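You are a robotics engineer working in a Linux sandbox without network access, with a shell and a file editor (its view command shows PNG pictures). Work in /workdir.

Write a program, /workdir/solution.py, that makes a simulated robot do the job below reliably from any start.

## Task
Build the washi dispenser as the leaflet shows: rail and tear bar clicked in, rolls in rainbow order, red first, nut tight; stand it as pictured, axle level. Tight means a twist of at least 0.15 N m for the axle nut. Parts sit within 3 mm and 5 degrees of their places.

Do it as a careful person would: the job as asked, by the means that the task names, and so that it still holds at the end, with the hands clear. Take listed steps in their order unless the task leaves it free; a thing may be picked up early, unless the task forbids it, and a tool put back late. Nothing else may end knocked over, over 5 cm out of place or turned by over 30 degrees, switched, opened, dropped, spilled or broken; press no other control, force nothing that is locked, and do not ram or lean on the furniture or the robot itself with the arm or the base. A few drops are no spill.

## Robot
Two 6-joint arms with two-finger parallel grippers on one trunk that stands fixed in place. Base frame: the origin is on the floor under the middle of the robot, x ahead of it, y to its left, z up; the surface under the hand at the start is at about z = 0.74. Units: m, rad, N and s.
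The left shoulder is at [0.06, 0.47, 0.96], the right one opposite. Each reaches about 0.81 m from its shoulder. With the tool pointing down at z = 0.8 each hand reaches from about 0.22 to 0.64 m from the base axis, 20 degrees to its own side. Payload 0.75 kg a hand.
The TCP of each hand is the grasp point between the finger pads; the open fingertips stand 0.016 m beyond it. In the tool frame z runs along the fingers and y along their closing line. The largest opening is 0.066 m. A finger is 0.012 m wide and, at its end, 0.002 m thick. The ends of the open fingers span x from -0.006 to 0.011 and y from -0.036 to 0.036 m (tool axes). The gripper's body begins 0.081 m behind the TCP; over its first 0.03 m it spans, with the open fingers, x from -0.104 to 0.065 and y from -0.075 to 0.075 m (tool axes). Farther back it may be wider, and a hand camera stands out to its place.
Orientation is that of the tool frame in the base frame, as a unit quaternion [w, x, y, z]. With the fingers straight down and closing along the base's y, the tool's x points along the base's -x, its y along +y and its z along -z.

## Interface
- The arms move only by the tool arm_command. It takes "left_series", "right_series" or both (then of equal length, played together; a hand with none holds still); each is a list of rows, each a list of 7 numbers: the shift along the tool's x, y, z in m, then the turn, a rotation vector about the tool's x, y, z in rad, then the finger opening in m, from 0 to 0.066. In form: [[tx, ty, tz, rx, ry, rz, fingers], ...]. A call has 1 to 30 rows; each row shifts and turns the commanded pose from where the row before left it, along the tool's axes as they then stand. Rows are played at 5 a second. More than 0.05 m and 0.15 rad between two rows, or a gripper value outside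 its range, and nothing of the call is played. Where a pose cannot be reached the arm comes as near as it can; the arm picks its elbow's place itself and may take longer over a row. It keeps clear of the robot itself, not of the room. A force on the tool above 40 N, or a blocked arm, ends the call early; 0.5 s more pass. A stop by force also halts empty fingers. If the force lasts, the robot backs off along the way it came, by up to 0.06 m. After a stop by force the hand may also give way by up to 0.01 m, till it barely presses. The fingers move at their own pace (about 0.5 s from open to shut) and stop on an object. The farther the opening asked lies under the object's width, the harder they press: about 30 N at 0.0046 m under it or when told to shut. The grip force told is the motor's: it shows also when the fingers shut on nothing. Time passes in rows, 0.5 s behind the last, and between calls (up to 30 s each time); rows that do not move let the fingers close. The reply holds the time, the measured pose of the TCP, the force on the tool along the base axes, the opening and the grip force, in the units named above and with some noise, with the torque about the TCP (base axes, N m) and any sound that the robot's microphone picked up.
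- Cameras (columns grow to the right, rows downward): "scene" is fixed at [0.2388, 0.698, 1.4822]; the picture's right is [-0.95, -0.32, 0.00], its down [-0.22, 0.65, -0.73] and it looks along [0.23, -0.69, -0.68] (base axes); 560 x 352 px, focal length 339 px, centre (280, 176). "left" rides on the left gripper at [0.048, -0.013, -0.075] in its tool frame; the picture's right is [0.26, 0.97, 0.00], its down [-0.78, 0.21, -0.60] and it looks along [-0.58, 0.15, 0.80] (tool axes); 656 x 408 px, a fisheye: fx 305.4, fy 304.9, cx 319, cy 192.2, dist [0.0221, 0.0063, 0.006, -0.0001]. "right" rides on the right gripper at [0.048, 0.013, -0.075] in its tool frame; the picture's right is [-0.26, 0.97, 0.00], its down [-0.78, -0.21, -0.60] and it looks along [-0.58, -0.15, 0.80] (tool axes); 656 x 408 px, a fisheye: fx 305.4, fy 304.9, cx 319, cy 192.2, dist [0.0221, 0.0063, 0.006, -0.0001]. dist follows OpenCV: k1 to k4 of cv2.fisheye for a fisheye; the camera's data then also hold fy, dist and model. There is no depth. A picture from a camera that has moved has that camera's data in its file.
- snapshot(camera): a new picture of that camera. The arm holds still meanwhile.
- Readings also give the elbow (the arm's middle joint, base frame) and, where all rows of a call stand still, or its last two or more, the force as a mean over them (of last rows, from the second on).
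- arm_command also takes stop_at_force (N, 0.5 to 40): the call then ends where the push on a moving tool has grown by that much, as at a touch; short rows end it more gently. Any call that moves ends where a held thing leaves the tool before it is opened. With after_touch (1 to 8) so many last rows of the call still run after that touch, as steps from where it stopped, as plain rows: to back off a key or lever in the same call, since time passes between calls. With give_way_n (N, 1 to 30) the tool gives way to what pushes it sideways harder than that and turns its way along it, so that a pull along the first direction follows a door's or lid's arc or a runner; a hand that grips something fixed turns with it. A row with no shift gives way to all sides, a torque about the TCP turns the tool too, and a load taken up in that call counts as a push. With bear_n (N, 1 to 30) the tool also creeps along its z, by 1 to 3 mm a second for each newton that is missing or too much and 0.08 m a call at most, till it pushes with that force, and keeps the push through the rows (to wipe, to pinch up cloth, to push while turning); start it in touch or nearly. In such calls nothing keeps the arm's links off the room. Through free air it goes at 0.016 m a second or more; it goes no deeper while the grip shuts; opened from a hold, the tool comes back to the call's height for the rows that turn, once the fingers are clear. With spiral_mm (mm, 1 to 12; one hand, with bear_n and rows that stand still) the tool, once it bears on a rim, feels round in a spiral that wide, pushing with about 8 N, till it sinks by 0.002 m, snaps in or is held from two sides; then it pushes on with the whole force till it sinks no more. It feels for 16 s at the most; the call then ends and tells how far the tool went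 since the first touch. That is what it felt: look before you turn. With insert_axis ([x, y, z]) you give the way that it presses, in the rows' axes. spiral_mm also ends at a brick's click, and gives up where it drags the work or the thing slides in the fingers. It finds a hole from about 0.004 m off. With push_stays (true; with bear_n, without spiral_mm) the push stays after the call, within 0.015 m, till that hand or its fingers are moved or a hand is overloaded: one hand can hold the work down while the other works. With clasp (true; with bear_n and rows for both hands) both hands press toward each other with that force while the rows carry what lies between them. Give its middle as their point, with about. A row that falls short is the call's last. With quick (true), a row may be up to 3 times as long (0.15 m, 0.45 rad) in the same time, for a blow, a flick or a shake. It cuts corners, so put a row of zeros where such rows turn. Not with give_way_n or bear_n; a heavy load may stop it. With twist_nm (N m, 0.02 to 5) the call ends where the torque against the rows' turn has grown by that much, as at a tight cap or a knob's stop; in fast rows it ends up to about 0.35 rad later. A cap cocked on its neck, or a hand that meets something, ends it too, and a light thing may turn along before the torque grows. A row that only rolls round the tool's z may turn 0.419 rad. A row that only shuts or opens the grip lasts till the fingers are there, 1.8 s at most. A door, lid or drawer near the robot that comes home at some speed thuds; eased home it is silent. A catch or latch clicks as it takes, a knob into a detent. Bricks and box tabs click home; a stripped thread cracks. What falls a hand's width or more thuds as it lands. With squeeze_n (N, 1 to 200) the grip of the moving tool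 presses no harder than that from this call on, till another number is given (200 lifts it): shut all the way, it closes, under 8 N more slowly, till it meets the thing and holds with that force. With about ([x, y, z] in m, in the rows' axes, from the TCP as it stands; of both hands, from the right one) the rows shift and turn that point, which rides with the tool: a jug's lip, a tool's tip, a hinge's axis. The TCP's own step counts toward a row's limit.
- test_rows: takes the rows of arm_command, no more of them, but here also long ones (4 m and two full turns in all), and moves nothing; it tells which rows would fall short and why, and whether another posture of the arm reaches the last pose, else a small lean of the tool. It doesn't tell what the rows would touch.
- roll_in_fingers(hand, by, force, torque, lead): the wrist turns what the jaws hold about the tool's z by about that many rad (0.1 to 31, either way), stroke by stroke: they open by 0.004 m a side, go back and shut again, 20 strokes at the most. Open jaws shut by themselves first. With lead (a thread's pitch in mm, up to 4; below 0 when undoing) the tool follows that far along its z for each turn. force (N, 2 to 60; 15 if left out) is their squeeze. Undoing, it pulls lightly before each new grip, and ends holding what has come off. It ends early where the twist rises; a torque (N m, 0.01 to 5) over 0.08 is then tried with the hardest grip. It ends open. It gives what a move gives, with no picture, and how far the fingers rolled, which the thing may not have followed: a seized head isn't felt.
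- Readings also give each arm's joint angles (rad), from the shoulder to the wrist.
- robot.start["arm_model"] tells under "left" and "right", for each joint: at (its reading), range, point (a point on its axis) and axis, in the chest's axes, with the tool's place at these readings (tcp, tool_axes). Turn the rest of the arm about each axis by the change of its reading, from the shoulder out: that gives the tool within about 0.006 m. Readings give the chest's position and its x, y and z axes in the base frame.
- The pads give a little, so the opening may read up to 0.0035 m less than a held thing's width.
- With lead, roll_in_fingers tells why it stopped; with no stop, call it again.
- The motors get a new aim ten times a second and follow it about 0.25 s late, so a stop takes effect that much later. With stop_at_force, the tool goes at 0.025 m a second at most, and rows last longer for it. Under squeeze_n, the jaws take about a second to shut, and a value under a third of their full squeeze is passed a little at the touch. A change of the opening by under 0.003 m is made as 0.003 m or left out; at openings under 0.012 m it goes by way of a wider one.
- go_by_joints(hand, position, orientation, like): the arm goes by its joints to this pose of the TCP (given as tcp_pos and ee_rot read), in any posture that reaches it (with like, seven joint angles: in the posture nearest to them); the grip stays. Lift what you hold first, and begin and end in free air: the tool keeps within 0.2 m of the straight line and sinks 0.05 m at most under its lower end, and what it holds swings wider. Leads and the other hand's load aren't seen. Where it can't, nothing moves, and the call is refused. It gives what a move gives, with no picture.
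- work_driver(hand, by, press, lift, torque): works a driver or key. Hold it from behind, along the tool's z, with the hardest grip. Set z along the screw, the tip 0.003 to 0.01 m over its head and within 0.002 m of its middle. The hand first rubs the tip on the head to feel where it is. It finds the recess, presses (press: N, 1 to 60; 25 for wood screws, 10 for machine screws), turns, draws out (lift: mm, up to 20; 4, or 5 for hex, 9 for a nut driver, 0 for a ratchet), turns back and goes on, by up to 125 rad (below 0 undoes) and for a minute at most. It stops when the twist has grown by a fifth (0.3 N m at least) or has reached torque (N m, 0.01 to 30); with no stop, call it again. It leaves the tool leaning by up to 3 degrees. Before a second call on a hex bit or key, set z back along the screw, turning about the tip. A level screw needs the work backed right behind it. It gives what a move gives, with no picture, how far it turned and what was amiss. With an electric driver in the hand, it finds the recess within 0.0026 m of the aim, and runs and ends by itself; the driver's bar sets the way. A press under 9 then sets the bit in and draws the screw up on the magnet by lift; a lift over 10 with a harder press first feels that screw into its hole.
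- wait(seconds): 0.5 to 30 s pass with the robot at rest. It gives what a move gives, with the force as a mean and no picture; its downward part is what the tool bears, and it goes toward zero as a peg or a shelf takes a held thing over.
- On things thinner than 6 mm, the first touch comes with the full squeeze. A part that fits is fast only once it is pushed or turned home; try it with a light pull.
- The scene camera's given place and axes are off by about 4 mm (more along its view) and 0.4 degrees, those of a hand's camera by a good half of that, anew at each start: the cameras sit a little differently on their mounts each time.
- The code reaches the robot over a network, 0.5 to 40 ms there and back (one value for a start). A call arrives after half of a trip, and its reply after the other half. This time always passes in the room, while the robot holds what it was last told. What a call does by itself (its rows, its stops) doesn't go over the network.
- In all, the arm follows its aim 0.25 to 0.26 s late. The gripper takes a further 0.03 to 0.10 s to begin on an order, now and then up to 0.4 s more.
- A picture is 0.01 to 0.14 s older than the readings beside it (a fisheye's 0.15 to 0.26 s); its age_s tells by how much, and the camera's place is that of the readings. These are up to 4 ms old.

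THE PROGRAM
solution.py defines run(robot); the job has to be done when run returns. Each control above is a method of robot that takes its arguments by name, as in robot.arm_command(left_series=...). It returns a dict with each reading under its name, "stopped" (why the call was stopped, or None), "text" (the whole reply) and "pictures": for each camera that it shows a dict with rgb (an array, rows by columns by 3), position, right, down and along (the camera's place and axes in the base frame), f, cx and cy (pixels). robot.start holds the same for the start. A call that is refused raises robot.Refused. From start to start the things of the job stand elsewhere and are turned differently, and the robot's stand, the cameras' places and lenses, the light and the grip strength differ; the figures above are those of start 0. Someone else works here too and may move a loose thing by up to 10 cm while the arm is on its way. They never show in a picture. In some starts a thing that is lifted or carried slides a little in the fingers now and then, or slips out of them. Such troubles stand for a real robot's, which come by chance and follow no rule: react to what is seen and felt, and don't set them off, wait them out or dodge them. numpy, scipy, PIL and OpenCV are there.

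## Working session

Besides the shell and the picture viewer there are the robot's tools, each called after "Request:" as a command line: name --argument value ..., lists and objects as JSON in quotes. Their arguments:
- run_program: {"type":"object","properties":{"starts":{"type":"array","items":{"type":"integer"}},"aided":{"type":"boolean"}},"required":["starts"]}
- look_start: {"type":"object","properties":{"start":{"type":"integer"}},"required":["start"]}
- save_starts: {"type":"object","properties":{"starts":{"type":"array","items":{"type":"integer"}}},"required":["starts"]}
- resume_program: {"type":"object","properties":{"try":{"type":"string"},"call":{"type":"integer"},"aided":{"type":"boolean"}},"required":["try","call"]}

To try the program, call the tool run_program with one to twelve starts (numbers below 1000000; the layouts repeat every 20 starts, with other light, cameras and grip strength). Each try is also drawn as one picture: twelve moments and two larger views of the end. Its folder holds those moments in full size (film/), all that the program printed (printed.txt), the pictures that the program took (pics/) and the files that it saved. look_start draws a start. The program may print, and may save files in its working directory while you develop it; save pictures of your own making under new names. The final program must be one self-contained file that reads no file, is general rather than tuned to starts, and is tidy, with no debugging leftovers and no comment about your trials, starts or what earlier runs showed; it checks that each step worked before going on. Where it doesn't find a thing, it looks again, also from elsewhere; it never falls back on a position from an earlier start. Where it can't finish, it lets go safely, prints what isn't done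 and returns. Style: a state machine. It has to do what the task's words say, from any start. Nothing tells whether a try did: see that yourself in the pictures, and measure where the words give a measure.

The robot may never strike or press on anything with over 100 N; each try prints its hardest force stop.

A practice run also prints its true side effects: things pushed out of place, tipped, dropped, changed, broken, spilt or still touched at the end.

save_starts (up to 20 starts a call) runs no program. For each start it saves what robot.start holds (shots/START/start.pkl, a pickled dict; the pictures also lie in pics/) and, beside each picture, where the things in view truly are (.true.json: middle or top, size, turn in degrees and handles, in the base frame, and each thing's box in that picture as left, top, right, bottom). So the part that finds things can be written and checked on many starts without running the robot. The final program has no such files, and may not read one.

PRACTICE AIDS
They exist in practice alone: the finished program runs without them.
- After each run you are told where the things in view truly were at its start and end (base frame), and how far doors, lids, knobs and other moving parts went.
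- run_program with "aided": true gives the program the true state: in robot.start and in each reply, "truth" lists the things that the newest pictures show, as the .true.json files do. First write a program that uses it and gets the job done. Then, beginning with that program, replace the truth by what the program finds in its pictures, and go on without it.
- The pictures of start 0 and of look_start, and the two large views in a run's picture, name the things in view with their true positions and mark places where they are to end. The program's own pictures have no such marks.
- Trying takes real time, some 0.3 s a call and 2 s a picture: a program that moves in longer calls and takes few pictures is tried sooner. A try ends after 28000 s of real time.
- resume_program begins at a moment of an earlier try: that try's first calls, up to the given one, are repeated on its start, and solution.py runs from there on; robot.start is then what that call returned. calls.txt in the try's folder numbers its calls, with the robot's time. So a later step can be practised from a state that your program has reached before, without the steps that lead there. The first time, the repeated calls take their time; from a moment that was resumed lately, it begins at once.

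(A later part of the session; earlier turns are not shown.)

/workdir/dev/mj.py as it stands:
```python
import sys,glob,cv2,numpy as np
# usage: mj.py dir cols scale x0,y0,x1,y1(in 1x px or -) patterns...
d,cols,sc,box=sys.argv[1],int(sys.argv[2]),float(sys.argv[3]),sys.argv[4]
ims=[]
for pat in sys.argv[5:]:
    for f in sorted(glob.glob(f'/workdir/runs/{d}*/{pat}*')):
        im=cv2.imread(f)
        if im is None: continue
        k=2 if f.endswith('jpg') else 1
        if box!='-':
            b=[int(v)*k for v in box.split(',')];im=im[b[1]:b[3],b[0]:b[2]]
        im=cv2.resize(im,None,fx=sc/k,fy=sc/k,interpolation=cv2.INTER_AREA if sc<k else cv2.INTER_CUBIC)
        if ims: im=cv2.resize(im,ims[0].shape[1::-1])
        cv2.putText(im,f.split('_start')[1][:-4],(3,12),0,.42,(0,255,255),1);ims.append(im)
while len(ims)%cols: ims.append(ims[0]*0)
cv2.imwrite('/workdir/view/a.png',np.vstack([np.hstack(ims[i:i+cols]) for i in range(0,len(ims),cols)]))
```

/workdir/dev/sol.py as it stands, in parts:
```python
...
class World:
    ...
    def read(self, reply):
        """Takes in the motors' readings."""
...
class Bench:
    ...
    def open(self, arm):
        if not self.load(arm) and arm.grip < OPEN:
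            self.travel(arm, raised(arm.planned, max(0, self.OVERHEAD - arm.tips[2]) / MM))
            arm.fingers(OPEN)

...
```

Request:
run_program --starts '[13,0,16,5]' --aided true

```text
start 13: the program ran to its end; ended at 293 s after 193 calls; force stops 0; side effects: wd bar is still touched; picture: runs/027_start13/film.png
truly, at the start (base frame, m): dispenser axle middle [0.342, -0.051, 0.8], turned -35.0 degrees; red striped washi roll middle [0.529, 0.199, 0.753], turned -175.0 degrees; orange striped washi roll middle [0.315, 0.161, 0.753], turned 168.0 degrees; yellow striped washi roll middle [0.531, 0.119, 0.753], turned -53.0 degrees; green striped washi roll middle [0.34, 0.265, 0.753], turned 59.0 degrees; blue striped washi roll middle [0.434, 0.316, 0.753], turned -22.0 degrees; purple striped washi roll middle [0.394, 0.152, 0.753], turned 155.0 degrees; end plate middle [0.389, -0.232, 0.762], turned -91.0 degrees; tear bar middle [0.507, -0.32, 0.8], turned -91.0 degrees; foot rail middle [0.51, -0.221, 0.8], turned -91.0 degrees; axle nut middle [0.498, -0.283, 0.751], turned -132.0 degrees; tape tray middle [0.433, 0.223, 0.745], turned -96.0 degrees; dispenser parts tray middle [0.438, -0.269, 0.755], turned -91.0 degrees
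truly, at the end (base frame, m): dispenser axle middle [0.348, -0.019, 0.8], turned -90.0 degrees; red striped washi roll middle [0.529, 0.199, 0.753], turned -175.0 degrees; orange striped washi roll middle [0.315, 0.161, 0.753], turned 168.0 degrees; yellow striped washi roll middle [0.531, 0.119, 0.753], turned -53.0 degrees; green striped washi roll middle [0.34, 0.265, 0.753], turned 59.0 degrees; blue striped washi roll middle [0.434, 0.316, 0.753], turned -22.0 degrees; purple striped washi roll middle [0.394, 0.152, 0.753], turned 155.0 degrees; end plate middle [0.389, -0.232, 0.762], turned -92.0 degrees; tear bar middle [0.357, 0.012, 0.797], turned -90.0 degrees; foot rail middle [0.331, 0.003, 0.796], turned -130.0 degrees; axle nut middle [0.498, -0.283, 0.751], turned -133.0 degrees; tape tray middle [0.433, 0.223, 0.745], turned -96.0 degrees; dispenser parts tray middle [0.438, -0.269, 0.755], turned -92.0 degrees; dispenser leaflet middle [0.729, -0.081, 0.873], turned -89.0 degrees
halt

start 0: the program ran to its end; ended at 393 s after 261 calls; force stops 0; side effects: none; picture: runs/027_start0/film.png
truly, at the start (base frame, m): dispenser axle middle [0.535, -0.073, 0.8], turned -170.0 degrees; red striped washi roll middle [0.493, 0.269, 0.753], turned 5.0 degrees; orange striped washi roll middle [0.427, 0.307, 0.753], turned -69.0 degrees; yellow striped washi roll middle [0.558, 0.22, 0.753], turned 90.0 degrees; green striped washi roll middle [0.618, 0.31, 0.753], turned 14.0 degrees; blue striped washi roll middle [0.481, 0.396, 0.753], turned -123.0 degrees; purple striped washi roll middle [0.427, 0.206, 0.753], turned 68.0 degrees; end plate middle [0.45, -0.227, 0.762], turned -90.0 degrees; tear bar middle [0.57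, -0.311, 0.8], turned -90.0 degrees; foot rail middle [0.57, -0.213, 0.8], turned -90.0 degrees; axle nut middle [0.476, -0.334, 0.751], turned -134.0 degrees; dispenser parts tray middle [0.5, -0.263, 0.755], turned -90.0 degrees; tape tray middle [0.507, 0.298, 0.745], turned -90.0 degrees
truly, at the end (base frame, m): dispenser axle middle [0.407, -0.017, 0.8], turned -92.0 degrees; red striped washi roll middle [0.493, 0.269, 0.753], turned 5.0 degrees; orange striped washi roll middle [0.427, 0.307, 0.753], turned -69.0 degrees; yellow striped washi roll middle [0.558, 0.22, 0.753], turned 90.0 degrees; green striped washi roll middle [0.618, 0.31, 0.753], turned 14.0 degrees; blue striped washi roll middle [0.481, 0.396, 0.753], turned -123.0 degrees; purple striped washi roll middle [0.427, 0.206, 0.753], turned 68.0 degrees; end plate middle [0.449, -0.226, 0.762], turned -90.0 degrees; tear bar middle [0.468, 0.012, 0.747], turned 12.0 degrees; foot rail middle [0.392, 0.006, 0.796], turned -129.0 degrees; axle nut middle [0.475, -0.333, 0.751], turned -134.0 degrees; tape tray middle [0.507, 0.298, 0.745], turned -90.0 degrees; dispenser parts tray middle [0.499, -0.262, 0.755], turned -90.0 degrees
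halt

start 16: the program ran to its end; ended at 537 s after 353 calls; force stops 0; side effects: none; picture: runs/027_start16/film.png
truly, at the start (base frame, m): dispenser axle middle [0.292, 0.053, 0.8], turned 136.0 degrees; red striped washi roll middle [0.394, 0.304, 0.753], turned 95.0 degrees; orange striped washi roll middle [0.28, 0.311, 0.753], turned 101.0 degrees; yellow striped washi roll middle [0.418, 0.238, 0.753], turned 122.0 degrees; green striped washi roll middle [0.287, 0.372, 0.753], turned 95.0 degrees; blue striped washi roll middle [0.382, 0.391, 0.753], turned 85.0 degrees; purple striped washi roll middle [0.32, 0.242, 0.753], turned 86.0 degrees; end plate middle [0.302, -0.228, 0.762], turned -91.0 degrees; tear bar middle [0.421, -0.314, 0.8], turned -91.0 degrees; foot rail middle [0.422, -0.216, 0.8], turned -91.0 degrees; axle nut middle [0.435, -0.355, 0.751], turned -151.0 degrees; dispenser parts tray middle [0.351, -0.265, 0.755], turned -91.0 degrees; tape tray middle [0.344, 0.299, 0.745], turned -85.0 degrees; dispenser leaflet middle [0.63, 0.031, 0.873], turned -92.0 degrees
truly, at the end (base frame, m): dispenser axle middle [0.317, -0.01, 0.8], turned -90.0 degrees; red striped washi roll middle [0.319, -0.026, 0.756], turned 50.0 degrees; orange striped washi roll middle [0.28, 0.311, 0.753], turned 101.0 degrees; yellow striped washi roll middle [0.418, 0.238, 0.753], turned 122.0 degrees; green striped washi roll middle [0.287, 0.372, 0.753], turned 95.0 degrees; blue striped washi roll middle [0.382, 0.391, 0.753], turned 85.0 degrees; purple striped washi roll middle [0.32, 0.242, 0.753], turned 86.0 degrees; end plate middle [0.302, -0.228, 0.762], turned -91.0 degrees; tear bar middle [0.323, 0.026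, 0.796], turned -91.0 degrees; foot rail middle [0.3, 0.012, 0.796], turned -126.0 degrees; axle nut middle [0.435, -0.355, 0.751], turned -151.0 degrees; dispenser parts tray middle [0.351, -0.265, 0.755], turned -91.0 degrees; tape tray middle [0.344, 0.299, 0.745], turned -85.0 degrees
halt

start 5: the program ran to its end; ended at 372 s after 244 calls; force stops 0; side effects: wd bar is still touched; picture: runs/027_start5/film.png
truly, at the start (base frame, m): dispenser axle middle [0.535, -0.079, 0.8], turned 83.0 degrees; red striped washi roll middle [0.582, 0.118, 0.753], turned 9.0 degrees; orange striped washi roll middle [0.495, 0.154, 0.753], turned -92.0 degrees; yellow striped washi roll middle [0.489, 0.069, 0.753], turned 132.0 degrees; green striped washi roll middle [0.418, 0.115, 0.753], turned -179.0 degrees; blue striped washi roll middle [0.565, 0.221, 0.753], turned 69.0 degrees; purple striped washi roll middle [0.358, 0.107, 0.753], turned 101.0 degrees; end plate middle [0.448, -0.258, 0.762], turned -99.0 degrees; tear bar middle [0.553, -0.361, 0.8], turned -99.0 degrees; foot rail middle [0.569, -0.263, 0.8], turned -99.0 degrees; axle nut middle [0.519, -0.32, 0.751], turned 7.0 degrees; tape tray middle [0.468, 0.149, 0.745], turned -86.0 degrees; dispenser parts tray middle [0.492, -0.302, 0.755], turned -99.0 degrees
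truly, at the end (base frame, m): dispenser axle middle [0.402, -0.075, 0.8], turned -92.0 degrees; red striped washi roll middle [0.582, 0.118, 0.753], turned 9.0 degrees; orange striped washi roll middle [0.495, 0.154, 0.753], turned -92.0 degrees; yellow striped washi roll middle [0.489, 0.069, 0.753], turned 132.0 degrees; green striped washi roll middle [0.418, 0.115, 0.753], turned -179.0 degrees; blue striped washi roll middle [0.565, 0.221, 0.753], turned 69.0 degrees; purple striped washi roll middle [0.358, 0.107, 0.753], turned 101.0 degrees; end plate middle [0.448, -0.258, 0.762], turned -99.0 degrees; tear bar middle [0.406, -0.033, 0.797], turned -93.0 degrees; foot rail middle [0.386, -0.052, 0.796], turned -126.0 degrees; axle nut middle [0.519, -0.32, 0.751], turned 7.0 degrees; tape tray middle [0.468, 0.149, 0.745], turned -86.0 degrees; dispenser parts tray middle [0.492, -0.301, 0.755], turned -99.0 degrees; dispenser leaflet middle [0.786, -0.07, 0.873], turned -85.0 degrees
halt
```

```bash
cd /workdir; cut -c1-190 runs/027_start13/log.txt | head -150
```

```text
STATE #0 SURVEY ['foot rail'] clock 0 real 0 cpu 1
  see 1 l tape tray True 123/0.90/1.4 g0  [429.3 219.  740. ][  0.   -0.  -98.5] [0.433, 0.223] yaw -96.0 tilt 0 z [0.74, 0.751]
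  see 2 r parts tray True 127/0.95/2.3 g0  [ 443.7 -268.6  740. ][ -0.   -0.  -92.3] [0.438, -0.269] yaw -91.0 tilt 0 z [0.74, 0.771]
  see 4 r parts tray True 93/0.94/1.5 g0  [ 445.3 -268.   740. ][ -0.   -0.  -91.1] [0.438, -0.269] yaw -91.0 tilt 0 z [0.74, 0.771]
  see 6 r parts tray True 111/0.94/1.2 g0  [ 446.2 -267.6  740. ][ -0.  -0. -91.] [0.438, -0.269] yaw -91.0 tilt 0 z [0.74, 0.771]
  see 8 r parts tray True 97/0.92/1.1 g0  [ 445.9 -267.6  740. ][ -0.   -0.  -91.1] [0.438, -0.269] yaw -91.0 tilt 0 z [0.74, 0.771]
  see 10 r parts tray True 104/0.94/1.5 g0  [ 446.3 -267.1  740. ][ -0.  -0. -91.] [0.438, -0.269] yaw -91.0 tilt 0 z [0.74, 0.771]
  see 12 r parts tray True 109/0.96/0.7 g0  [ 446.  -267.3  740. ][ -0.   -0.  -91.1] [0.438, -0.269] yaw -91.0 tilt 0 z [0.74, 0.771]
  see 14 r parts tray True 69/0.93/1.6 g0  [ 445.8 -266.6  740. ][ -0.    0.  -91.1] [0.438, -0.269] yaw -91.0 tilt 0 z [0.74, 0.771]
  see 16 l tape tray True 107/0.92/1.4 g0  [423.1 220.8 740. ][ -0.    0.  -96.7] [0.433, 0.223] yaw -96.0 tilt 0 z [0.74, 0.751]
  see 18 l tape tray True 104/0.93/1.1 g0  [423.1 220.9 740. ][ -0.    0.  -96.5] [0.433, 0.223] yaw -96.0 tilt 0 z [0.74, 0.751]
  see 20 l tape tray True 114/0.87/1.0 g0  [422.4 221.8 740. ][  0.    0.  -96.4] [0.433, 0.223] yaw -96.0 tilt 0 z [0.74, 0.751]
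  see 22 l tape tray True 106/0.93/1.2 g0  [422.4 221.4 740. ][  0.    0.  -96.5] [0.433, 0.223] yaw -96.0 tilt 0 z [0.74, 0.751]
  see 24 l tape tray True 100/0.85/1.6 g0  [423.3 221.8 740. ][  0.   -0.  -96.5] [0.433, 0.223] yaw -96.0 tilt 0 z [0.74, 0.751]
  see 26 l tape tray True 91/0.91/2.2 g0  [424.2 222.2 740. ][  0.   -0.  -96.5] [0.433, 0.223] yaw -96.0 tilt 0 z [0.74, 0.751]
  see 28 l red True 67/0.94/0.4 g0  [520.5 198.  746. ][-0.  -0.1  0. ] [0.529, 0.199] yaw -175.0 tilt 0 z [0.746, 0.761]
  see 28 l orange True 69/0.95/0.1 g0  [306.5 159.7 746. ][-0. -0.  0.] [0.315, 0.161] yaw 168.0 tilt 0 z [0.746, 0.761]
  see 28 l yellow True 66/0.94/1.0 g0  [521.5 118.7 746.1][-0.1 -0.1 -0. ] [0.531, 0.119] yaw -53.0 tilt 0 z [0.746, 0.761]
  see 28 l green True 80/0.95/0.2 g0  [330.8 263.8 746. ][-0.  0.  0.] [0.34, 0.265] yaw 59.0 tilt 0 z [0.746, 0.761]
  see 28 l blue True 68/0.94/0.2 g0  [424.2 315.8 746. ][ 0. -0. -0.] [0.434, 0.316] yaw -22.0 tilt 0 z [0.746, 0.761]
  see 28 l purple True 53/0.93/0.2 g0  [384.3 151.4 746. ][-0. -0.  0.] [0.394, 0.152] yaw 155.0 tilt 0 z [0.746, 0.761]
  see 31 r axle True 189/0.97/1.6 g0  [363.8 -56.1 740.1][  0.2   0.  -35. ] [0.342, -0.051] yaw -35.0 tilt 0 z [0.74, 0.861]
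  see 33 r foot rail True 69/0.71/0.3 g0  [ 515.6 -218.6  746. ][  0.   -0.2 -91.2] [0.51, -0.221] yaw -91.0 tilt 0 z [0.746, 0.854]
  see 33 r tear bar True 67/0.94/1.3 g0  [ 513.9 -318.6  746. ][ -1.4  -1.4 -93.3] [0.507, -0.32] yaw -91.0 tilt 1 z [0.746, 0.854]
  see 33 r end plate True 121/0.95/1.9 g0  [ 398.3 -245.7  758.6][ -0.   -0.1 -91.1] [0.389, -0.232] yaw -91.0 tilt 0 z [0.758, 0.767]
  see 33 r nut True 58/0.92/0.3 g0  [ 505.2 -279.3  746. ][-0.  0. -0.] [0.498, -0.283] yaw -132.0 tilt 0 z [0.746, 0.757]
STATE #33 PLACE_BASE ['foot rail'] clock 54 real 54 cpu 6
  grasp axle tilt 0 q [0.95, 0.7, 1.25, -0.05, 1.24, -0.01]
  see 35 r axle True 199/0.96/1.6 g0  [363.4 -55.6 740.1][  0.2  -0.1 -34.9] [0.342, -0.051] yaw -35.0 tilt 0 z [0.74, 0.861]
  settle 39 r [-0.8 -1.4  8.8] -> [-0.1  0.7  1.4] 3
  see 40 r axle True 185/0.94/0.9 g0  [363.4 -55.4 740.1][  0.3  -0.1 -35. ] [0.342, -0.051] yaw -35.0 tilt 0 z [0.74, 0.861]
  settle 42 r [0.3 0.7 5.6] -> [-0.4  0.   0.7] 1
  see 43 r axle True 187/0.96/1.3 g0  [363.2 -55.5 740.1][  0.3  -0.1 -35. ] [0.342, -0.051] yaw -35.0 tilt 0 z [0.74, 0.861]
  shut 44 r 27.4 25.7
  see 47 r axle True 174/0.94/0.8 g0 r [  3.9  -0.6 101.4][-126.7  127.2   -0.2] 
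  sink 51 r [ 0.4  0.6 -0.8] 3 [2.3, 3.6, 8.3]
  see 55 l axle True 203/0.93/4.2 g0  [350.5 -28.2 740. ][  0.   -0.  -92.2] [0.349, -0.016] yaw -93.0 tilt 0 z [0.74, 0.861]
  see 56 r axle True 193/0.97/2.3 g0  [352.4 -27.4 740. ][ -0.   -0.  -92.1] [0.349, -0.016] yaw -93.0 tilt 0 z [0.74, 0.861]
STATE #56 FETCH ['foot rail'] clock 88 real 82 cpu 8
  grasp foot rail tilt 0 q [0.52, 0.73, 1.2, -0.05, 1.25, 0.02]
  see 60 r foot rail True 68/0.62/0.5 g0  [ 513.3 -214.7  745.9][ -0.2  -0.1 -91.7] [0.51, -0.221] yaw -91.0 tilt 0 z [0.746, 0.854]
  settle 62 r [-1.5  0.4 11.5] -> [ 0.3 -0.7 -0.1] 1
  see 63 r foot rail True 69/0.63/0.5 g0  [ 513.4 -214.8  745.9][ -0.2  -0.2 -91.7] [0.51, -0.221] yaw -91.0 tilt 0 z [0.746, 0.854]
  settle 66 r [-0.7  1.1  6. ] -> [-0.1 -0.4 -0.7] 2
  see 67 r foot rail True 69/0.64/1.1 g0  [ 513.4 -214.7  745.8][ -0.2  -0.1 -91.5] [0.51, -0.221] yaw -91.0 tilt 0 z [0.746, 0.854]
  shut 68 r 10.8 26.5
STATE #69 FIT ['foot rail'] clock 106 real 96 cpu 8
  see 71 l axle True 203/0.93/1.1 g0  [351.9 -27.3 740. ][  0.   -0.  -92.1] [0.349, -0.016] yaw -93.0 tilt 0 z [0.74, 0.861]
  see 72 r axle True 191/0.92/2.0 g0  [352.6 -26.7 740. ][ -0.   -0.  -92.1] [0.349, -0.016] yaw -93.0 tilt 0 z [0.74, 0.861]
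  see 72 l foot rail True 72/0.64/1.3 g0 r [ 2.9 -1.9 90.1][-155.    89.8   -1. ] 
  see 72 r foot rail True 64/0.56/2.0 g0 r [ 2.2 -1.  89.9][-155.1   89.6   -1.1] 
  see 74 l axle True 157/0.96/0.4 g0  [352.6 -26.5 740. ][ -0.   -0.  -91.9] [0.349, -0.016] yaw -93.0 tilt 0 z [0.74, 0.861]
  see 75 r axle True 124/0.97/1.2 g0  [352.5 -26.7 740. ][ -0.  -0. -92.] [0.349, -0.016] yaw -93.0 tilt 0 z [0.74, 0.861]
  see 75 l foot rail True 72/0.57/0.7 g0 r [ 1.8 -1.3 89.6][-154.8   89.3   -1.5] 
  see 75 r foot rail True 64/0.84/0.8 g0 r [ 2.5 -1.  89.7][-155.2   89.5   -0.8] 
  settle 79 r [ 0.3 -0.4  0.6] -> [0.3 0.  0.2] 3
  see 80 l axle True 145/0.94/0.5 g0  [352.5 -26.8 740. ][ -0.  -0. -92.] [0.349, -0.016] yaw -93.0 tilt 0 z [0.74, 0.861]
  see 81 r axle True 104/0.96/0.6 g0  [352.5 -26.8 740. ][ -0.   -0.  -92.1] [0.349, -0.016] yaw -93.0 tilt 0 z [0.74, 0.861]
  see 81 l foot rail True 73/0.68/1.1 g1 r [ 2.9 -0.2 92.9][-155.8   89.8   -1. ] 
  see 81 r foot rail True 58/0.85/2.3 g0 r [ 3.  -0.7 92.4][155.5 -89.7  -0.3] 
  sink 83 r [-0.4 -0.7 -5.8] 2 [0.8, -0.7, 1.7]
STATE #87 CHECK ['foot rail'] clock 129 real 120 cpu 10
  see 90 l axle True 154/0.82/2.2 g0  [351.8 -27.8 740. ][ -0.   -0.  -90.5] [0.349, -0.018] yaw -91.0 tilt 0 z [0.74, 0.861]
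  see 91 r axle True 175/0.94/1.9 g0  [352.  -28.2 740. ][ -0.   -0.  -90.4] [0.349, -0.018] yaw -91.0 tilt 0 z [0.74, 0.861]
  see 91 l foot rail False 81/0.49/0.4 g0 a [-38.  -19.4   3. ][0. 0. 0.] [0.333, 0.004] yaw -132.0 tilt 0 z [0.743, 0.851]
  see 91 r foot rail True 79/0.81/1.2 g0 a [-37.5 -19.3   2.3][ 0.  -0.1  0. ] [0.333, 0.004] yaw -132.0 tilt 0 z [0.743, 0.851]
STATE #91 CLICK ['foot rail'] clock 132 real 124 cpu 11
  settle 94 r [ 0.1 -1.7  2.8] -> [ 0.3  0.1 -0.8] 1
  sink 97 r [-0.5 -1.4  1. ] 3 [-4.9, -9.0, 4.5]
   #101 TEXT ['heard: snap'] None
  see 107 l axle True 151/0.84/0.6 g0  [351.9 -28.7 740. ][ -0.   -0.  -90.2] [0.348, -0.018] yaw -91.0 tilt 0 z [0.74, 0.861]
  see 108 r axle True 174/0.94/1.3 g0  [351.9 -28.3 740. ][ -0.   -0.1 -90.3] [0.348, -0.018] yaw -91.0 tilt 0 z [0.74, 0.861]
  see 108 l foot rail True 81/0.51/0.8 g0 a [-37.5 -19.    1.8][ 0. -0.  0.] [0.332, 0.004] yaw -131.0 tilt 0 z [0.742, 0.85]
  see 108 r foot rail True 79/0.87/0.9 g0 a [-37.6 -19.1   1.7][ 0.1 -0.   0. ] [0.332, 0.004] yaw -131.0 tilt 0 z [0.742, 0.85]
STATE #108 PLACE_BASE ['tear bar'] clock 158 real 145 cpu 11
STATE #108 FETCH ['tear bar'] clock 158 real 145 cpu 11
  grasp tear bar tilt 8 q [0.36, 0.5, 1.59, -0.12, 0.96, 0.46]
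  see 110 r tear bar True 66/0.89/2.3 g0  [ 511.6 -313.9  745.9][ -1.   -1.7 -93.1] [0.507, -0.32] yaw -91.0 tilt 1 z [0.746, 0.854]
  settle 113 r [-2.6  0.7 11.5] -> [-0.8 -0.1  0.2] 2
  see 114 r tear bar True 67/0.87/2.0 g0  [ 513.1 -314.1  745.9][ -0.6  -2.2 -93. ] [0.507, -0.32] yaw -91.0 tilt 1 z [0.746, 0.854]
  settle 117 r [-0.3  2.1  5.7] -> [-0.1  0.5 -0.1] 2
  see 118 r tear bar True 66/0.91/0.8 g0  [ 512.6 -314.   745.9][ -0.8  -1.9 -92.8] [0.507, -0.32] yaw -91.0 tilt 1 z [0.746, 0.854]
  shut 119 r 3.1 26.1
STATE #120 FIT ['tear bar'] clock 177 real 160 cpu 12
  see 122 l axle True 212/0.81/0.2 g0  [352.  -28.2 740. ][ -0.   -0.1 -90.3] [0.348, -0.018] yaw -91.0 tilt 0 z [0.74, 0.861]
  see 123 r axle True 144/0.86/2.0 g0  [352.6 -28.  740. ][ -0.   -0.1 -90.2] [0.348, -0.018] yaw -91.0 tilt 0 z [0.74, 0.861]
  see 123 l tear bar True 70/0.93/0.9 g0 r [15.3 -2.1 99.1][ 125.4 -121.9   -9.5] 
  see 123 r tear bar True 62/0.94/0.8 g0 r [15.4 -1.  98.9][ 125.7 -121.1   -9.1] 
  see 125 l axle True 207/0.80/0.3 g0  [352.7 -28.  740. ][ -0.   -0.1 -90.2] [0.348, -0.018] yaw -91.0 tilt 0 z [0.74, 0.861]
  see 126 r axle True 190/0.84/1.4 g0  [352.6 -28.1 740. ][ -0.   -0.1 -90.2] [0.348, -0.018] yaw -91.0 tilt 0 z [0.74, 0.861]
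  see 126 l tear bar True 69/0.93/0.4 g0 r [15.9 -1.2 98.9][ 125.7 -120.9   -9.5] 
  see 126 r tear bar True 62/0.94/0.4 g0 r [15.7 -1.  98.9][ 126.  -120.6   -9.4] 
  settle 130 r [ 1.3 -2.   2.1] -> [-0.7  0.6 -0.7] 3
  see 131 l axle True 192/0.77/0.7 g0  [352.6 -28.1 740. ][ -0.   -0.1 -90.2] [0.348, -0.018] yaw -91.0 tilt 0 z [0.74, 0.861]
  see 132 r axle True 170/0.87/0.7 g0  [352.6 -28.2 740. ][ -0.   -0.1 -90.2] [0.348, -0.018] yaw -91.0 tilt 0 z [0.74, 0.861]
  see 132 l tear bar True 69/0.93/1.9 g0 r [16.7  0.  99.5][ 125.7 -119.6   -9.3] 
  see 132 r tear bar True 64/0.91/0.8 g0 r [16.  -0.7 99.8][ 126.1 -120.    -9.3] 
  sink 135 r [-1.3 -0.  -6. ] 3 [1.3, 1.8, 1.7]
STATE #139 CHECK ['tear bar'] clock 201 real 191 cpu 14
  see 142 l axle True 182/0.74/1.4 g0  [351.9 -28.5 740. ][ -0.   -0.1 -89.2] [0.348, -0.019] yaw -90.0 tilt 0 z [0.74, 0.861]
  see 143 r axle True 198/0.89/1.1 g0  [351.9 -28.5 740. ][ -0.   -0.1 -89. ] [0.348, -0.019] yaw -90.0 tilt 0 z [0.74, 0.861]
  see 143 l tear bar True 78/0.94/1.7 g0 a [-52.1   2.9   1.9][-0.1 -1.2 -0.1] [0.354, 0.018] yaw -91.0 tilt 1 z [0.743, 0.851]
  see 143 r tear bar True 78/0.77/2.6 g0 a [-52.1   3.    1.7][-0.5 -1.1 -1.3] [0.354, 0.018] yaw -91.0 tilt 1 z [0.743, 0.851]
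STATE #143 CLICK ['tear bar'] clock 205 real 196 cpu 14
  settle 149 r [-1.   0.2  9.3] -> [-0.1 -0.8 -0.5] 4
  sink 151 r [-2.2 -0.7 -4.4] 2 [-2.9, -3.7, 1.1]
SETBACK #151 the fingers miss the top of the tear bar @ on_click
STATE #151 RECOVER ['tear bar'] clock 221 real 207 cpu 14
STATE #158 CLICK ['tear bar'] clock 232 real 214 cpu 15
  settle 163 r [ 1.8  1.3 17.2] -> [-0.7 -0.4 -0.5] 3
  sink 165 r [-0.1  0.7 -6.3] 2 [0.9, 0.9, 2.8]
SETBACK #165 the fingers miss the top of the tear bar @ on_click
STATE #165 RECOVER ['tear bar'] clock 245 real 224 cpu 15
STATE #172 CLICK ['tear bar'] clock 256 real 231 cpu 15
  settle 177 r [-2.9  3.  20.4] -> [-0.4  0.2 -0.2] 3
  sink 179 r [-1.4 -1.5 -6.9] 2 [1.0, 0.9, 1.0]
SETBACK #179 the fingers miss the top of the tear bar @ on_click
STATE #179 RECOVER ['tear bar'] clock 269 real 240 cpu 15
STATE #186 CLICK ['tear bar'] clock 280 real 246 cpu 15
  settle 191 r [-2.1  1.9 19.1] -> [0.1 0.5 0.4] 3
  sink 193 r [-2.3 -3.5 -7.3] 2 [-5.2, -9.5, -0.7]
SETBACK #193 the fingers miss the top of the tear bar @ on_click
STATE #193 RECOVER ['tear bar'] clock 293 real 254 cpu 15
END #193 ['tear bar', 'red', 'orange', 'yellow', 'green', 'blue', 'purple', 'end plate', 'nut'] setbacks 4 clock 293 real 254
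  final axle [0.348, -0.019] yaw -90.0 tilt 0 z [0.74, 0.861]
  final foot rail [0.331, 0.003] yaw -130.0 tilt 0 z [0.742, 0.85]
  final tear bar [0.357, 0.012] yaw -90.0 tilt 7 z [0.743, 0.851]
  final red [0.529, 0.199] yaw -175.0 tilt 0 z [0.746, 0.761]
  final orange [0.315, 0.161] yaw 168.0 tilt 0 z [0.746, 0.761]
  final yellow [0.531, 0.119] yaw -53.0 tilt 0 z [0.746, 0.761]
  final green [0.34, 0.265] yaw 59.0 tilt 0 z [0.746, 0.761]
  final blue [0.434, 0.316] yaw -22.0 tilt 0 z [0.746, 0.761]
  final purple [0.394, 0.152] yaw 155.0 tilt 0 z [0.746, 0.761]
  final end plate [0.389, -0.232] yaw -92.0 tilt 0 z [0.758, 0.767]
  final nut [0.498, -0.283] yaw -133.0 tilt 0 z [0.746, 0.757]
```

```bash
cd /workdir && for s in 0 16 5; do echo == $s; grep -E "STATE|SETBACK|TEXT|TRUTH|REFUSED|Trace" runs/027_start$s/log.txt | cut -c1-170; done
```

```text
== 0
STATE #0 SURVEY ['foot rail'] clock 0 real 0 cpu 1
STATE #33 PLACE_BASE ['foot rail'] clock 55 real 56 cpu 6
SETBACK #38 the right hand does not get to its place @ settle < fetch < on_place_base
STATE #38 RECOVER ['foot rail'] clock 64 real 63 cpu 7
STATE #45 PLACE_BASE ['foot rail'] clock 74 real 69 cpu 7
STATE #72 FETCH ['foot rail'] clock 115 real 102 cpu 9
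STATE #83 FIT ['foot rail'] clock 132 real 117 cpu 10
STATE #101 CHECK ['foot rail'] clock 154 real 144 cpu 12
STATE #106 CLICK ['foot rail'] clock 158 real 149 cpu 12
   #116 TEXT ['heard: snap'] None
STATE #123 PLACE_BASE ['tear bar'] clock 185 real 169 cpu 13
STATE #123 FETCH ['tear bar'] clock 185 real 169 cpu 13
STATE #137 FIT ['tear bar'] clock 207 real 191 cpu 13
STATE #165 CHECK ['tear bar'] clock 242 real 235 cpu 16
SETBACK #169 the tear bar is not in its place @ on_check
STATE #169 RECOVER ['tear bar'] clock 245 real 240 cpu 16
STATE #174 PLACE_BASE ['tear bar'] clock 253 real 245 cpu 16
STATE #174 FETCH ['tear bar'] clock 253 real 245 cpu 16
SETBACK #215 the tear bar is nowhere to be seen @ find < fetch < on_fetch
STATE #215 RECOVER ['tear bar'] clock 319 real 311 cpu 19
STATE #220 PLACE_BASE ['tear bar'] clock 327 real 316 cpu 19
STATE #220 FETCH ['tear bar'] clock 327 real 316 cpu 19
SETBACK #261 the tear bar is nowhere to be seen @ find < fetch < on_fetch
STATE #261 RECOVER ['tear bar'] clock 393 real 380 cpu 21
== 16
STATE #0 SURVEY ['foot rail'] clock 0 real 0 cpu 1
STATE #47 PLACE_BASE ['foot rail'] clock 79 real 76 cpu 8
STATE #73 FETCH ['foot rail'] clock 121 real 110 cpu 9
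STATE #85 FIT ['foot rail'] clock 141 real 126 cpu 10
STATE #104 CHECK ['foot rail'] clock 165 real 153 cpu 12
STATE #108 CLICK ['foot rail'] clock 168 real 157 cpu 12
   #120 TEXT ['heard: snap'] None
STATE #127 PLACE_BASE ['tear bar'] clock 198 real 181 cpu 13
STATE #127 FETCH ['tear bar'] clock 198 real 181 cpu 13
STATE #138 FIT ['tear bar'] clock 215 real 199 cpu 13
STATE #157 CHECK ['tear bar'] clock 239 real 232 cpu 15
STATE #161 CLICK ['tear bar'] clock 242 real 236 cpu 16
   #173 TEXT ['heard: snap'] None
STATE #180 PLACE_BASE ['red'] clock 272 real 262 cpu 16
STATE #180 FETCH ['red'] clock 272 real 262 cpu 16
STATE #192 FIT ['red'] clock 292 real 279 cpu 17
STATE #211 CHECK ['red'] clock 316 real 308 cpu 18
SETBACK #215 the red is not in its place @ on_check
STATE #215 RECOVER ['red'] clock 318 real 313 cpu 19
STATE #220 PLACE_BASE ['red'] clock 326 real 316 cpu 19
STATE #220 FETCH ['red'] clock 326 real 316 cpu 19
SETBACK #261 the red is nowhere to be seen @ find < fetch < on_fetch
STATE #261 RECOVER ['red'] clock 391 real 380 cpu 22
STATE #266 PLACE_BASE ['red'] clock 399 real 386 cpu 22
STATE #266 FETCH ['red'] clock 399 real 386 cpu 22
SETBACK #307 the red is nowhere to be seen @ find < fetch < on_fetch
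STATE #307 RECOVER ['red'] clock 464 real 451 cpu 24
STATE #312 PLACE_BASE ['red'] clock 472 real 455 cpu 25
STATE #312 FETCH ['red'] clock 472 real 455 cpu 25
SETBACK #353 the red is nowhere to be seen @ find < fetch < on_fetch
STATE #353 RECOVER ['red'] clock 538 real 518 cpu 27
== 5
STATE #0 SURVEY ['foot rail'] clock 0 real 0 cpu 1
STATE #37 PLACE_BASE ['foot rail'] clock 59 real 60 cpu 6
STATE #64 FETCH ['foot rail'] clock 105 real 100 cpu 8
STATE #78 FIT ['foot rail'] clock 129 real 118 cpu 9
STATE #104 CHECK ['foot rail'] clock 160 real 154 cpu 11
STATE #108 CLICK ['foot rail'] clock 163 real 159 cpu 11
   #118 TEXT ['heard: snap'] None
STATE #125 PLACE_BASE ['tear bar'] clock 190 real 181 cpu 12
STATE #125 FETCH ['tear bar'] clock 190 real 181 cpu 12
STATE #142 FIT ['tear bar'] clock 218 real 205 cpu 13
STATE #175 CHECK ['tear bar'] clock 261 real 257 cpu 15
STATE #179 CLICK ['tear bar'] clock 264 real 263 cpu 16
SETBACK #194 the tear bar does not click in @ on_click
STATE #194 RECOVER ['tear bar'] clock 288 real 284 cpu 16
STATE #199 CLICK ['tear bar'] clock 296 real 288 cpu 17
SETBACK #212 the fingers miss the top of the tear bar @ on_click
STATE #212 RECOVER ['tear bar'] clock 319 real 306 cpu 17
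STATE #219 CLICK ['tear bar'] clock 329 real 313 cpu 17
SETBACK #227 the fingers miss the top of the tear bar @ on_click
STATE #227 RECOVER ['tear bar'] clock 343 real 322 cpu 17
STATE #234 CLICK ['tear bar'] clock 354 real 329 cpu 17
SETBACK #244 the fingers miss the top of the tear bar @ on_click
STATE #244 RECOVER ['tear bar'] clock 372 real 340 cpu 18
```

```bash
cd /workdir && sed -n '/STATE #137 FIT/,/STATE #174/p' runs/027_start0/log.txt | cut -c1-170; sed -n '/STATE #125 FETCH/,$p' runs/027_start5/log.txt | grep -v "axle True" | cut -c1-170 | head -60; sed -n '/STATE #33 /,/STATE #45/p' runs/027_start0/log.txt | cut -c1-170;  sed -n '/STATE #192 /,/STATE #220/p' runs/027_start16/log.txt | cut -c1-170
```

```text
STATE #137 FIT ['tear bar'] clock 207 real 191 cpu 13
  see 139 l axle True 209/0.75/0.6 g0  [407.7 -34.1 740.1][  0.   -0.  -92.7] [0.407, -0.018] yaw -92.0 tilt 0 z [0.74, 0.861]
  see 140 r axle True 35/0.90/0.4 g0  [407.6 -34.2 740.1][  0.   -0.  -92.8] [0.407, -0.018] yaw -92.0 tilt 0 z [0.74, 0.861]
  see 140 l tear bar True 69/0.88/1.4 g0 r [31.3 -1.1 96.5][ 119.  -115.9  -20.4] 
  see 140 r tear bar True 71/0.95/1.0 g4 r [ 31.   -2.3 113.2][ 119.8 -118.9  -17.6] 
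  see 142 l axle True 202/0.76/0.3 g0  [407.6 -34.2 740.1][  0.   -0.  -92.8] [0.407, -0.018] yaw -92.0 tilt 0 z [0.74, 0.861]
  see 143 r axle True 162/0.90/1.8 g0  [407.9 -34.3 740.1][  0.   -0.  -92.4] [0.407, -0.018] yaw -92.0 tilt 0 z [0.74, 0.861]
  see 143 l tear bar True 73/0.94/2.6 g1 r [ 25.6  -8.2 106.6][ 122.3 -121.2  -19.6] 
  see 143 r tear bar True 75/0.86/1.5 g4 r [ 30.6  -2.6 119.5][ 119.3 -119.7  -17.1] 
  settle 147 r [ 1.1 -7.6 -2.5] -> [0.2 0.2 0.2] 3
  see 148 l axle True 190/0.73/0.8 g0  [408.  -34.3 740.1][  0.   -0.  -92.6] [0.407, -0.018] yaw -92.0 tilt 0 z [0.74, 0.861]
  see 149 r axle True 163/0.87/1.0 g0  [408.1 -34.4 740.1][  0.   -0.  -92.4] [0.407, -0.018] yaw -92.0 tilt 0 z [0.74, 0.861]
  see 149 l tear bar True 73/0.95/3.5 g1 r [ 21.8 -11.5 109.9][ 123.3 -123.5  -19.3] 
  see 149 r tear bar True 64/0.88/3.7 g0 r [31.6 -1.3 98.1][ 118.3 -116.5  -20.1] 
  sink 152 r [-2.6 -1.  -1.1] 3 [-4.1, -9.1, 5.1]
  settle 156 r [-0.2  1.9  8.5] -> [1.1 0.6 0.5] 2
  see 157 l axle True 192/0.75/0.4 g0  [408.2 -34.4 740.1][  0.   -0.  -92.6] [0.407, -0.017] yaw -92.0 tilt 0 z [0.74, 0.861]
  see 158 r axle True 156/0.89/0.8 g0  [408.3 -34.5 740.1][  0.   -0.  -92.5] [0.407, -0.017] yaw -92.0 tilt 0 z [0.74, 0.861]
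  see 158 l tear bar True 71/0.95/2.9 g0 r [ 33.4  -1.3 100.8][ 118.3 -115.8  -20.5] 
  see 158 r tear bar True 70/0.80/1.2 g0 r [ 32.   -1.2 101.3][ 119.1 -116.   -19.6] 
  sink 161 r [-0.3 -0.5 -4.6] 3 [-5.3, -10.1, 7.4]
STATE #165 CHECK ['tear bar'] clock 242 real 235 cpu 16
  see 168 l axle True 189/0.75/0.6 g0  [408.4 -34.1 740.1][  0.   -0.  -92.7] [0.407, -0.017] yaw -92.0 tilt 0 z [0.74, 0.861]
  see 169 r axle True 203/0.92/1.1 g0  [408.5 -34.1 740.1][  0.   -0.  -92.4] [0.407, -0.017] yaw -92.0 tilt 0 z [0.74, 0.861]
  see 169 l tear bar False 80/0.15/0.5 g0 a [-52.   3.   3.][0. 0. 0.] [0.468, 0.012] yaw 12.0 tilt 95 z [0.74, 0.755]
  see 169 r tear bar False 80/0.37/0.9 g1 a [-52.   3.   3.][0. 0. 0.] [0.468, 0.012] yaw 12.0 tilt 95 z [0.74, 0.755]
SETBACK #169 the tear bar is not in its place @ on_check
STATE #169 RECOVER ['tear bar'] clock 245 real 240 cpu 16
STATE #174 PLACE_BASE ['tear bar'] clock 253 real 245 cpu 16
STATE #125 FETCH ['tear bar'] clock 190 real 181 cpu 12
  grasp tear bar tilt 0 q [0.25, 0.66, 1.31, -0.07, 1.17, 0.41]
  see 127 r tear bar True 67/0.94/1.5 g0  [ 551.7 -357.2  746.2][  -0.6   -2.7 -101.3] [0.553, -0.361] yaw -99.0 tilt 1 z [0.746, 0.854]
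  settle 131 r [-4.9  2.5  8.2] -> [ 0.1 -0.5  0.4] 3
  see 132 r tear bar True 66/0.83/0.9 g0  [ 551.4 -357.   746.1][  -0.7   -2.4 -101.1] [0.553, -0.361] yaw -99.0 tilt 1 z [0.746, 0.854]
  settle 135 r [1.2 1.5 6.5] -> [-1.1  0.3  0.7] 2
  see 136 r tear bar True 67/0.89/1.1 g0  [ 552.1 -357.2  746.2][  -0.5   -2.7 -101.2] [0.553, -0.361] yaw -99.0 tilt 1 z [0.746, 0.854]
  settle 140 r [-1.6  0.4  0.4] -> [-0.8 -0.1  0.9] 4
  shut 141 r 3.2 23.9
STATE #142 FIT ['tear bar'] clock 218 real 205 cpu 13
  see 145 l tear bar True 75/0.92/2.0 g0 r [  5.7  -1.6 101.5][ 130.6 -123.1   -2.2] 
  see 145 r tear bar True 61/0.86/0.9 g0 r [  6.4  -0.8 101.5][ 128.8 -124.1   -2.1] 
  see 148 l tear bar True 74/0.91/0.9 g0 r [  6.1  -1.2 101.2][ 129.7 -123.8   -2.1] 
  see 148 r tear bar True 61/0.91/0.6 g0 r [  5.9  -0.8 101.2][ 129.1 -124.3   -1.8] 
  settle 156 r [ 3.4 -2.2  0.1] -> [1.1 0.8 2.3] 7
  see 158 l tear bar True 74/0.92/1.1 g0 r [  5.8  -1.7 100.8][ 129.9 -124.1   -2.3] 
  see 158 r tear bar True 62/0.86/0.9 g0 r [  6.   -0.8 100.7][ 129.1 -124.4   -1.8] 
  sink 161 r [ 1.2 -0.6  0.9] 3 [-5.3, -7.8, 5.2]
  settle 166 r [2.2 0.4 4.8] -> [-0.2  0.4  2.1] 3
  see 168 l tear bar True 74/0.91/3.0 g0 r [  7.6   0.6 101.8][ 128.9 -122.6   -1.9] 
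  see 168 r tear bar True 60/0.84/0.8 g1 r [  5.6  -1.  101.7][ 128.5 -125.2   -1.8] 
  sink 171 r [-1.4 -1.9 -6.1] 3 [1.7, 2.4, 1.5]
STATE #175 CHECK ['tear bar'] clock 261 real 257 cpu 15
  see 179 l tear bar True 81/0.95/2.7 g0 a [-51.6   3.1   4.9][-1.8  0.3 -0.2] [0.413, -0.042] yaw -91.0 tilt 7 z [0.742, 0.851]
  see 179 r tear bar True 80/0.95/5.8 g0 a [-51.8   3.4   2.8][-5.   3.3 -0.8] [0.413, -0.042] yaw -91.0 tilt 7 z [0.742, 0.851]
STATE #179 CLICK ['tear bar'] clock 264 real 263 cpu 16
  settle 183 r [-0.2 -1.4  6.6] -> [ 0.9 -0.2 -0.2] 2
  sink 186 r [0.2 0.2 0.8] 3 [-4.1, -5.9, 5.7]
  see 194 l tear bar True 76/0.94/2.7 g1 a [-51.9   2.8  -2. ][-4.   3.4 -0.9] [0.409, -0.039] yaw -91.0 tilt 0 z [0.743, 0.851]
  see 194 r tear bar True 78/0.80/3.8 g0 a [-51.9   2.7   0.5][-1.2  0.2 -1.3] [0.409, -0.039] yaw -91.0 tilt 0 z [0.743, 0.851]
SETBACK #194 the tear bar does not click in @ on_click
STATE #194 RECOVER ['tear bar'] clock 288 real 284 cpu 16
STATE #199 CLICK ['tear bar'] clock 296 real 288 cpu 17
  settle 209 r [-0.5 -1.2  3.6] -> [ 0.4  0.1 -0.3] 8
  sink 212 r [-1.5 -0.5 -7.3] 3 [-2.7, -4.9, 3.4]
SETBACK #212 the fingers miss the top of the tear bar @ on_click
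STATE #212 RECOVER ['tear bar'] clock 319 real 306 cpu 17
STATE #219 CLICK ['tear bar'] clock 329 real 313 cpu 17
  settle 224 r [-2.5 -2.  -0.7] -> [ 0.2 -0.5 -0.2] 3
  sink 227 r [-2.3 -0.4 -7.3] 3 [-2.7, -3.6, 2.2]
SETBACK #227 the fingers miss the top of the tear bar @ on_click
STATE #227 RECOVER ['tear bar'] clock 343 real 322 cpu 17
STATE #234 CLICK ['tear bar'] clock 354 real 329 cpu 17
  settle 242 r [-2.3  3.1  2.7] -> [-0.7 -1.1  0.5] 6
  sink 244 r [ 0.1  2.7 -8. ] 2 [2.1, 3.8, 5.6]
SETBACK #244 the fingers miss the top of the tear bar @ on_click
STATE #244 RECOVER ['tear bar'] clock 372 real 340 cpu 18
END #244 ['tear bar', 'red', 'orange', 'yellow', 'green', 'blue', 'purple', 'end plate', 'nut'] setbacks 4 clock 372 real 340
  final axle [0.402, -0.075] yaw -92.0 tilt 0 z [0.74, 0.861]
  final foot rail [0.386, -0.052] yaw -126.0 tilt 0 z [0.742, 0.85]
  final tear bar [0.406, -0.033] yaw -93.0 tilt 8 z [0.742, 0.851]
  final red [0.582, 0.118] yaw 9.0 tilt 0 z [0.746, 0.761]
  final orange [0.495, 0.154] yaw -92.0 tilt 0 z [0.746, 0.761]
  final yellow [0.489, 0.069] yaw 132.0 tilt 0 z [0.746, 0.761]
  final green [0.418, 0.115] yaw -179.0 tilt 0 z [0.746, 0.761]
  final blue [0.565, 0.221] yaw 69.0 tilt 0 z [0.746, 0.761]
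  final purple [0.358, 0.107] yaw 101.0 tilt 0 z [0.746, 0.761]
  final end plate [0.448, -0.258] yaw -99.0 tilt 0 z [0.758, 0.767]
  final nut [0.519, -0.32] yaw 7.0 tilt 0 z [0.746, 0.757]
STATE #33 PLACE_BASE ['foot rail'] clock 55 real 56 cpu 6
  grasp axle tilt 8 q [0.71, 0.95, 0.78, -0.01, 1.26, -0.01]
  see 35 r axle True 139/0.96/1.1 g0  [513.  -75.5 740. ][   0.6    0.1 -170. ] [0.535, -0.073] yaw -170.0 tilt 0 z [0.74, 0.861]
  settle 38 r [ 0.1  1.2 17.8] -> [-0.3 -2.3 -6.7] 2
SETBACK #38 the right hand does not get to its place @ settle < fetch < on_place_base
STATE #38 RECOVER ['foot rail'] clock 64 real 63 cpu 7
STATE #45 PLACE_BASE ['foot rail'] clock 74 real 69 cpu 7
STATE #192 FIT ['red'] clock 292 real 279 cpu 17
  see 194 l axle True 107/0.91/3.6 g0  [318.8 -27.5 740.2][  0.   -0.1 -90.2] [0.317, -0.01] yaw -90.0 tilt 0 z [0.74, 0.861]
  see 195 r axle True 241/0.78/2.3 g0  [319.4 -27.9 740.2][  0.   -0.1 -89.9] [0.317, -0.01] yaw -90.0 tilt 0 z [0.74, 0.861]
  see 195 l red True 66/0.90/0.5 g0 l [ 3.8 -0.7 20.6][ 46.5 173.8   0. ] 
  see 195 r red True 34/0.89/0.9 g0 l [ 3.8 -0.5 20.5][ 46.5 173.9  -0.4] 
  see 197 l axle True 89/0.91/1.2 g0  [319.2 -27.6 740.2][  0.   -0.1 -89.9] [0.317, -0.01] yaw -90.0 tilt 0 z [0.74, 0.861]
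  see 198 r axle True 236/0.80/1.1 g0  [319.5 -27.7 740.2][  0.   -0.1 -89.8] [0.317, -0.01] yaw -90.0 tilt 0 z [0.74, 0.861]
  see 198 l red True 66/0.91/0.5 g0 l [ 3.8 -0.7 20.5][ -46.5 -173.9   -0.1] 
  see 198 r red True 34/0.84/0.8 g0 l [ 3.9 -0.7 20.4][ 46.5 173.9   0.1] 
  settle 202 l [-1.  -0.9  2. ] -> [-0.4 -1.3  0.3] 3
  see 203 l axle True 93/0.95/1.7 g0  [319.3 -27.5 740.2][  0.   -0.1 -89.9] [0.317, -0.01] yaw -90.0 tilt 0 z [0.74, 0.861]
  see 204 r axle True 218/0.82/1.9 g0  [319.5 -27.6 740.2][  0.   -0.1 -89.8] [0.317, -0.01] yaw -90.0 tilt 0 z [0.74, 0.861]
  see 204 l red True 65/0.91/0.6 g0 l [ 3.9 -0.7 20.5][ -46.5 -173.7   -0. ] 
  see 204 r red True 34/0.82/0.8 g0 l [ 4.  -0.6 20.3][ -46.5 -173.7    0.2] 
  sink 207 l [-0.2  1.5 -8.2] 3 [-2.1, 2.6, 0.7]
STATE #211 CHECK ['red'] clock 316 real 308 cpu 18
  see 214 l axle True 247/0.71/1.6 g0  [319.6 -26.9 740.2][  0.   -0.1 -90. ] [0.317, -0.01] yaw -90.0 tilt 0 z [0.74, 0.861]
  see 215 r axle True 216/0.73/2.1 g0  [320.2 -27.3 740.2][  0.   -0.1 -89.8] [0.317, -0.01] yaw -90.0 tilt 0 z [0.74, 0.861]
  see 215 l red True 32/0.89/0.7 g0 a [-0.2 -0.3  8.8][ 0.2 -0.2 -0. ] [0.319, -0.026] yaw 50.0 tilt 0 z [0.749, 0.764]
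  see 215 r red True 35/0.90/0.5 g0 a [-0.2 -0.2  8.6][0.3 0.  0. ] [0.319, -0.026] yaw 50.0 tilt 0 z [0.749, 0.764]
SETBACK #215 the red is not in its place @ on_check
STATE #215 RECOVER ['red'] clock 318 real 313 cpu 19
STATE #220 PLACE_BASE ['red'] clock 326 real 316 cpu 19
```

```bash
cd /workdir && python3 - <<'EOF'
import re
s=open('dev/mj.py').read()
s=s.replace("for f in sorted(glob.glob(f'/workdir/runs/{d}*/{pat}*')):","for f in sorted(glob.glob(f'/workdir/runs/{d}*/{pat}*' if ':' not in pat else f'/workdir/runs/{d}_start'+pat.replace(':','/')+'*')):")
open('dev/mj.py','w').write(s)
EOF
python3 dev/mj.py 027 3 0.8 - 13:v0143_l_tear 13:v0143_r_tear 16:v0215_l_red 16:v0215_r_red 0:v0169_l_tear 0:v0169_r_tear
```

```text
(no output)
```

View /workdir/view/a.png

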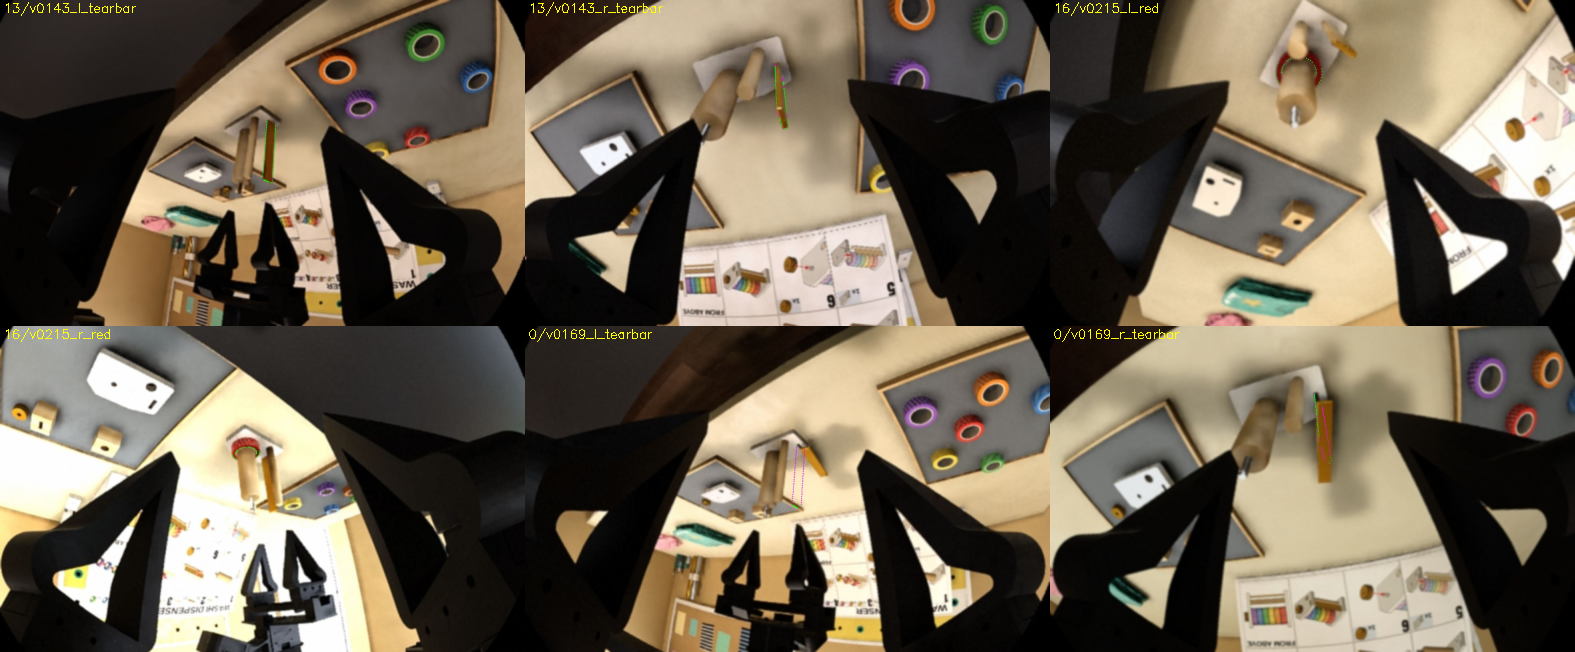

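```bash
cd /workdir && python3 dev/mj.py 027 4 1.5 190,30,450,330 0:v0140_l_tear 0:v0140_r_tear 0:v0143_l_tear 0:v0143_r_tear 0:v0158_l_tear 0:v0158_r_tear 13:v0072_r_foot 13:v0081_r_foot
```

```text
(no output)
```

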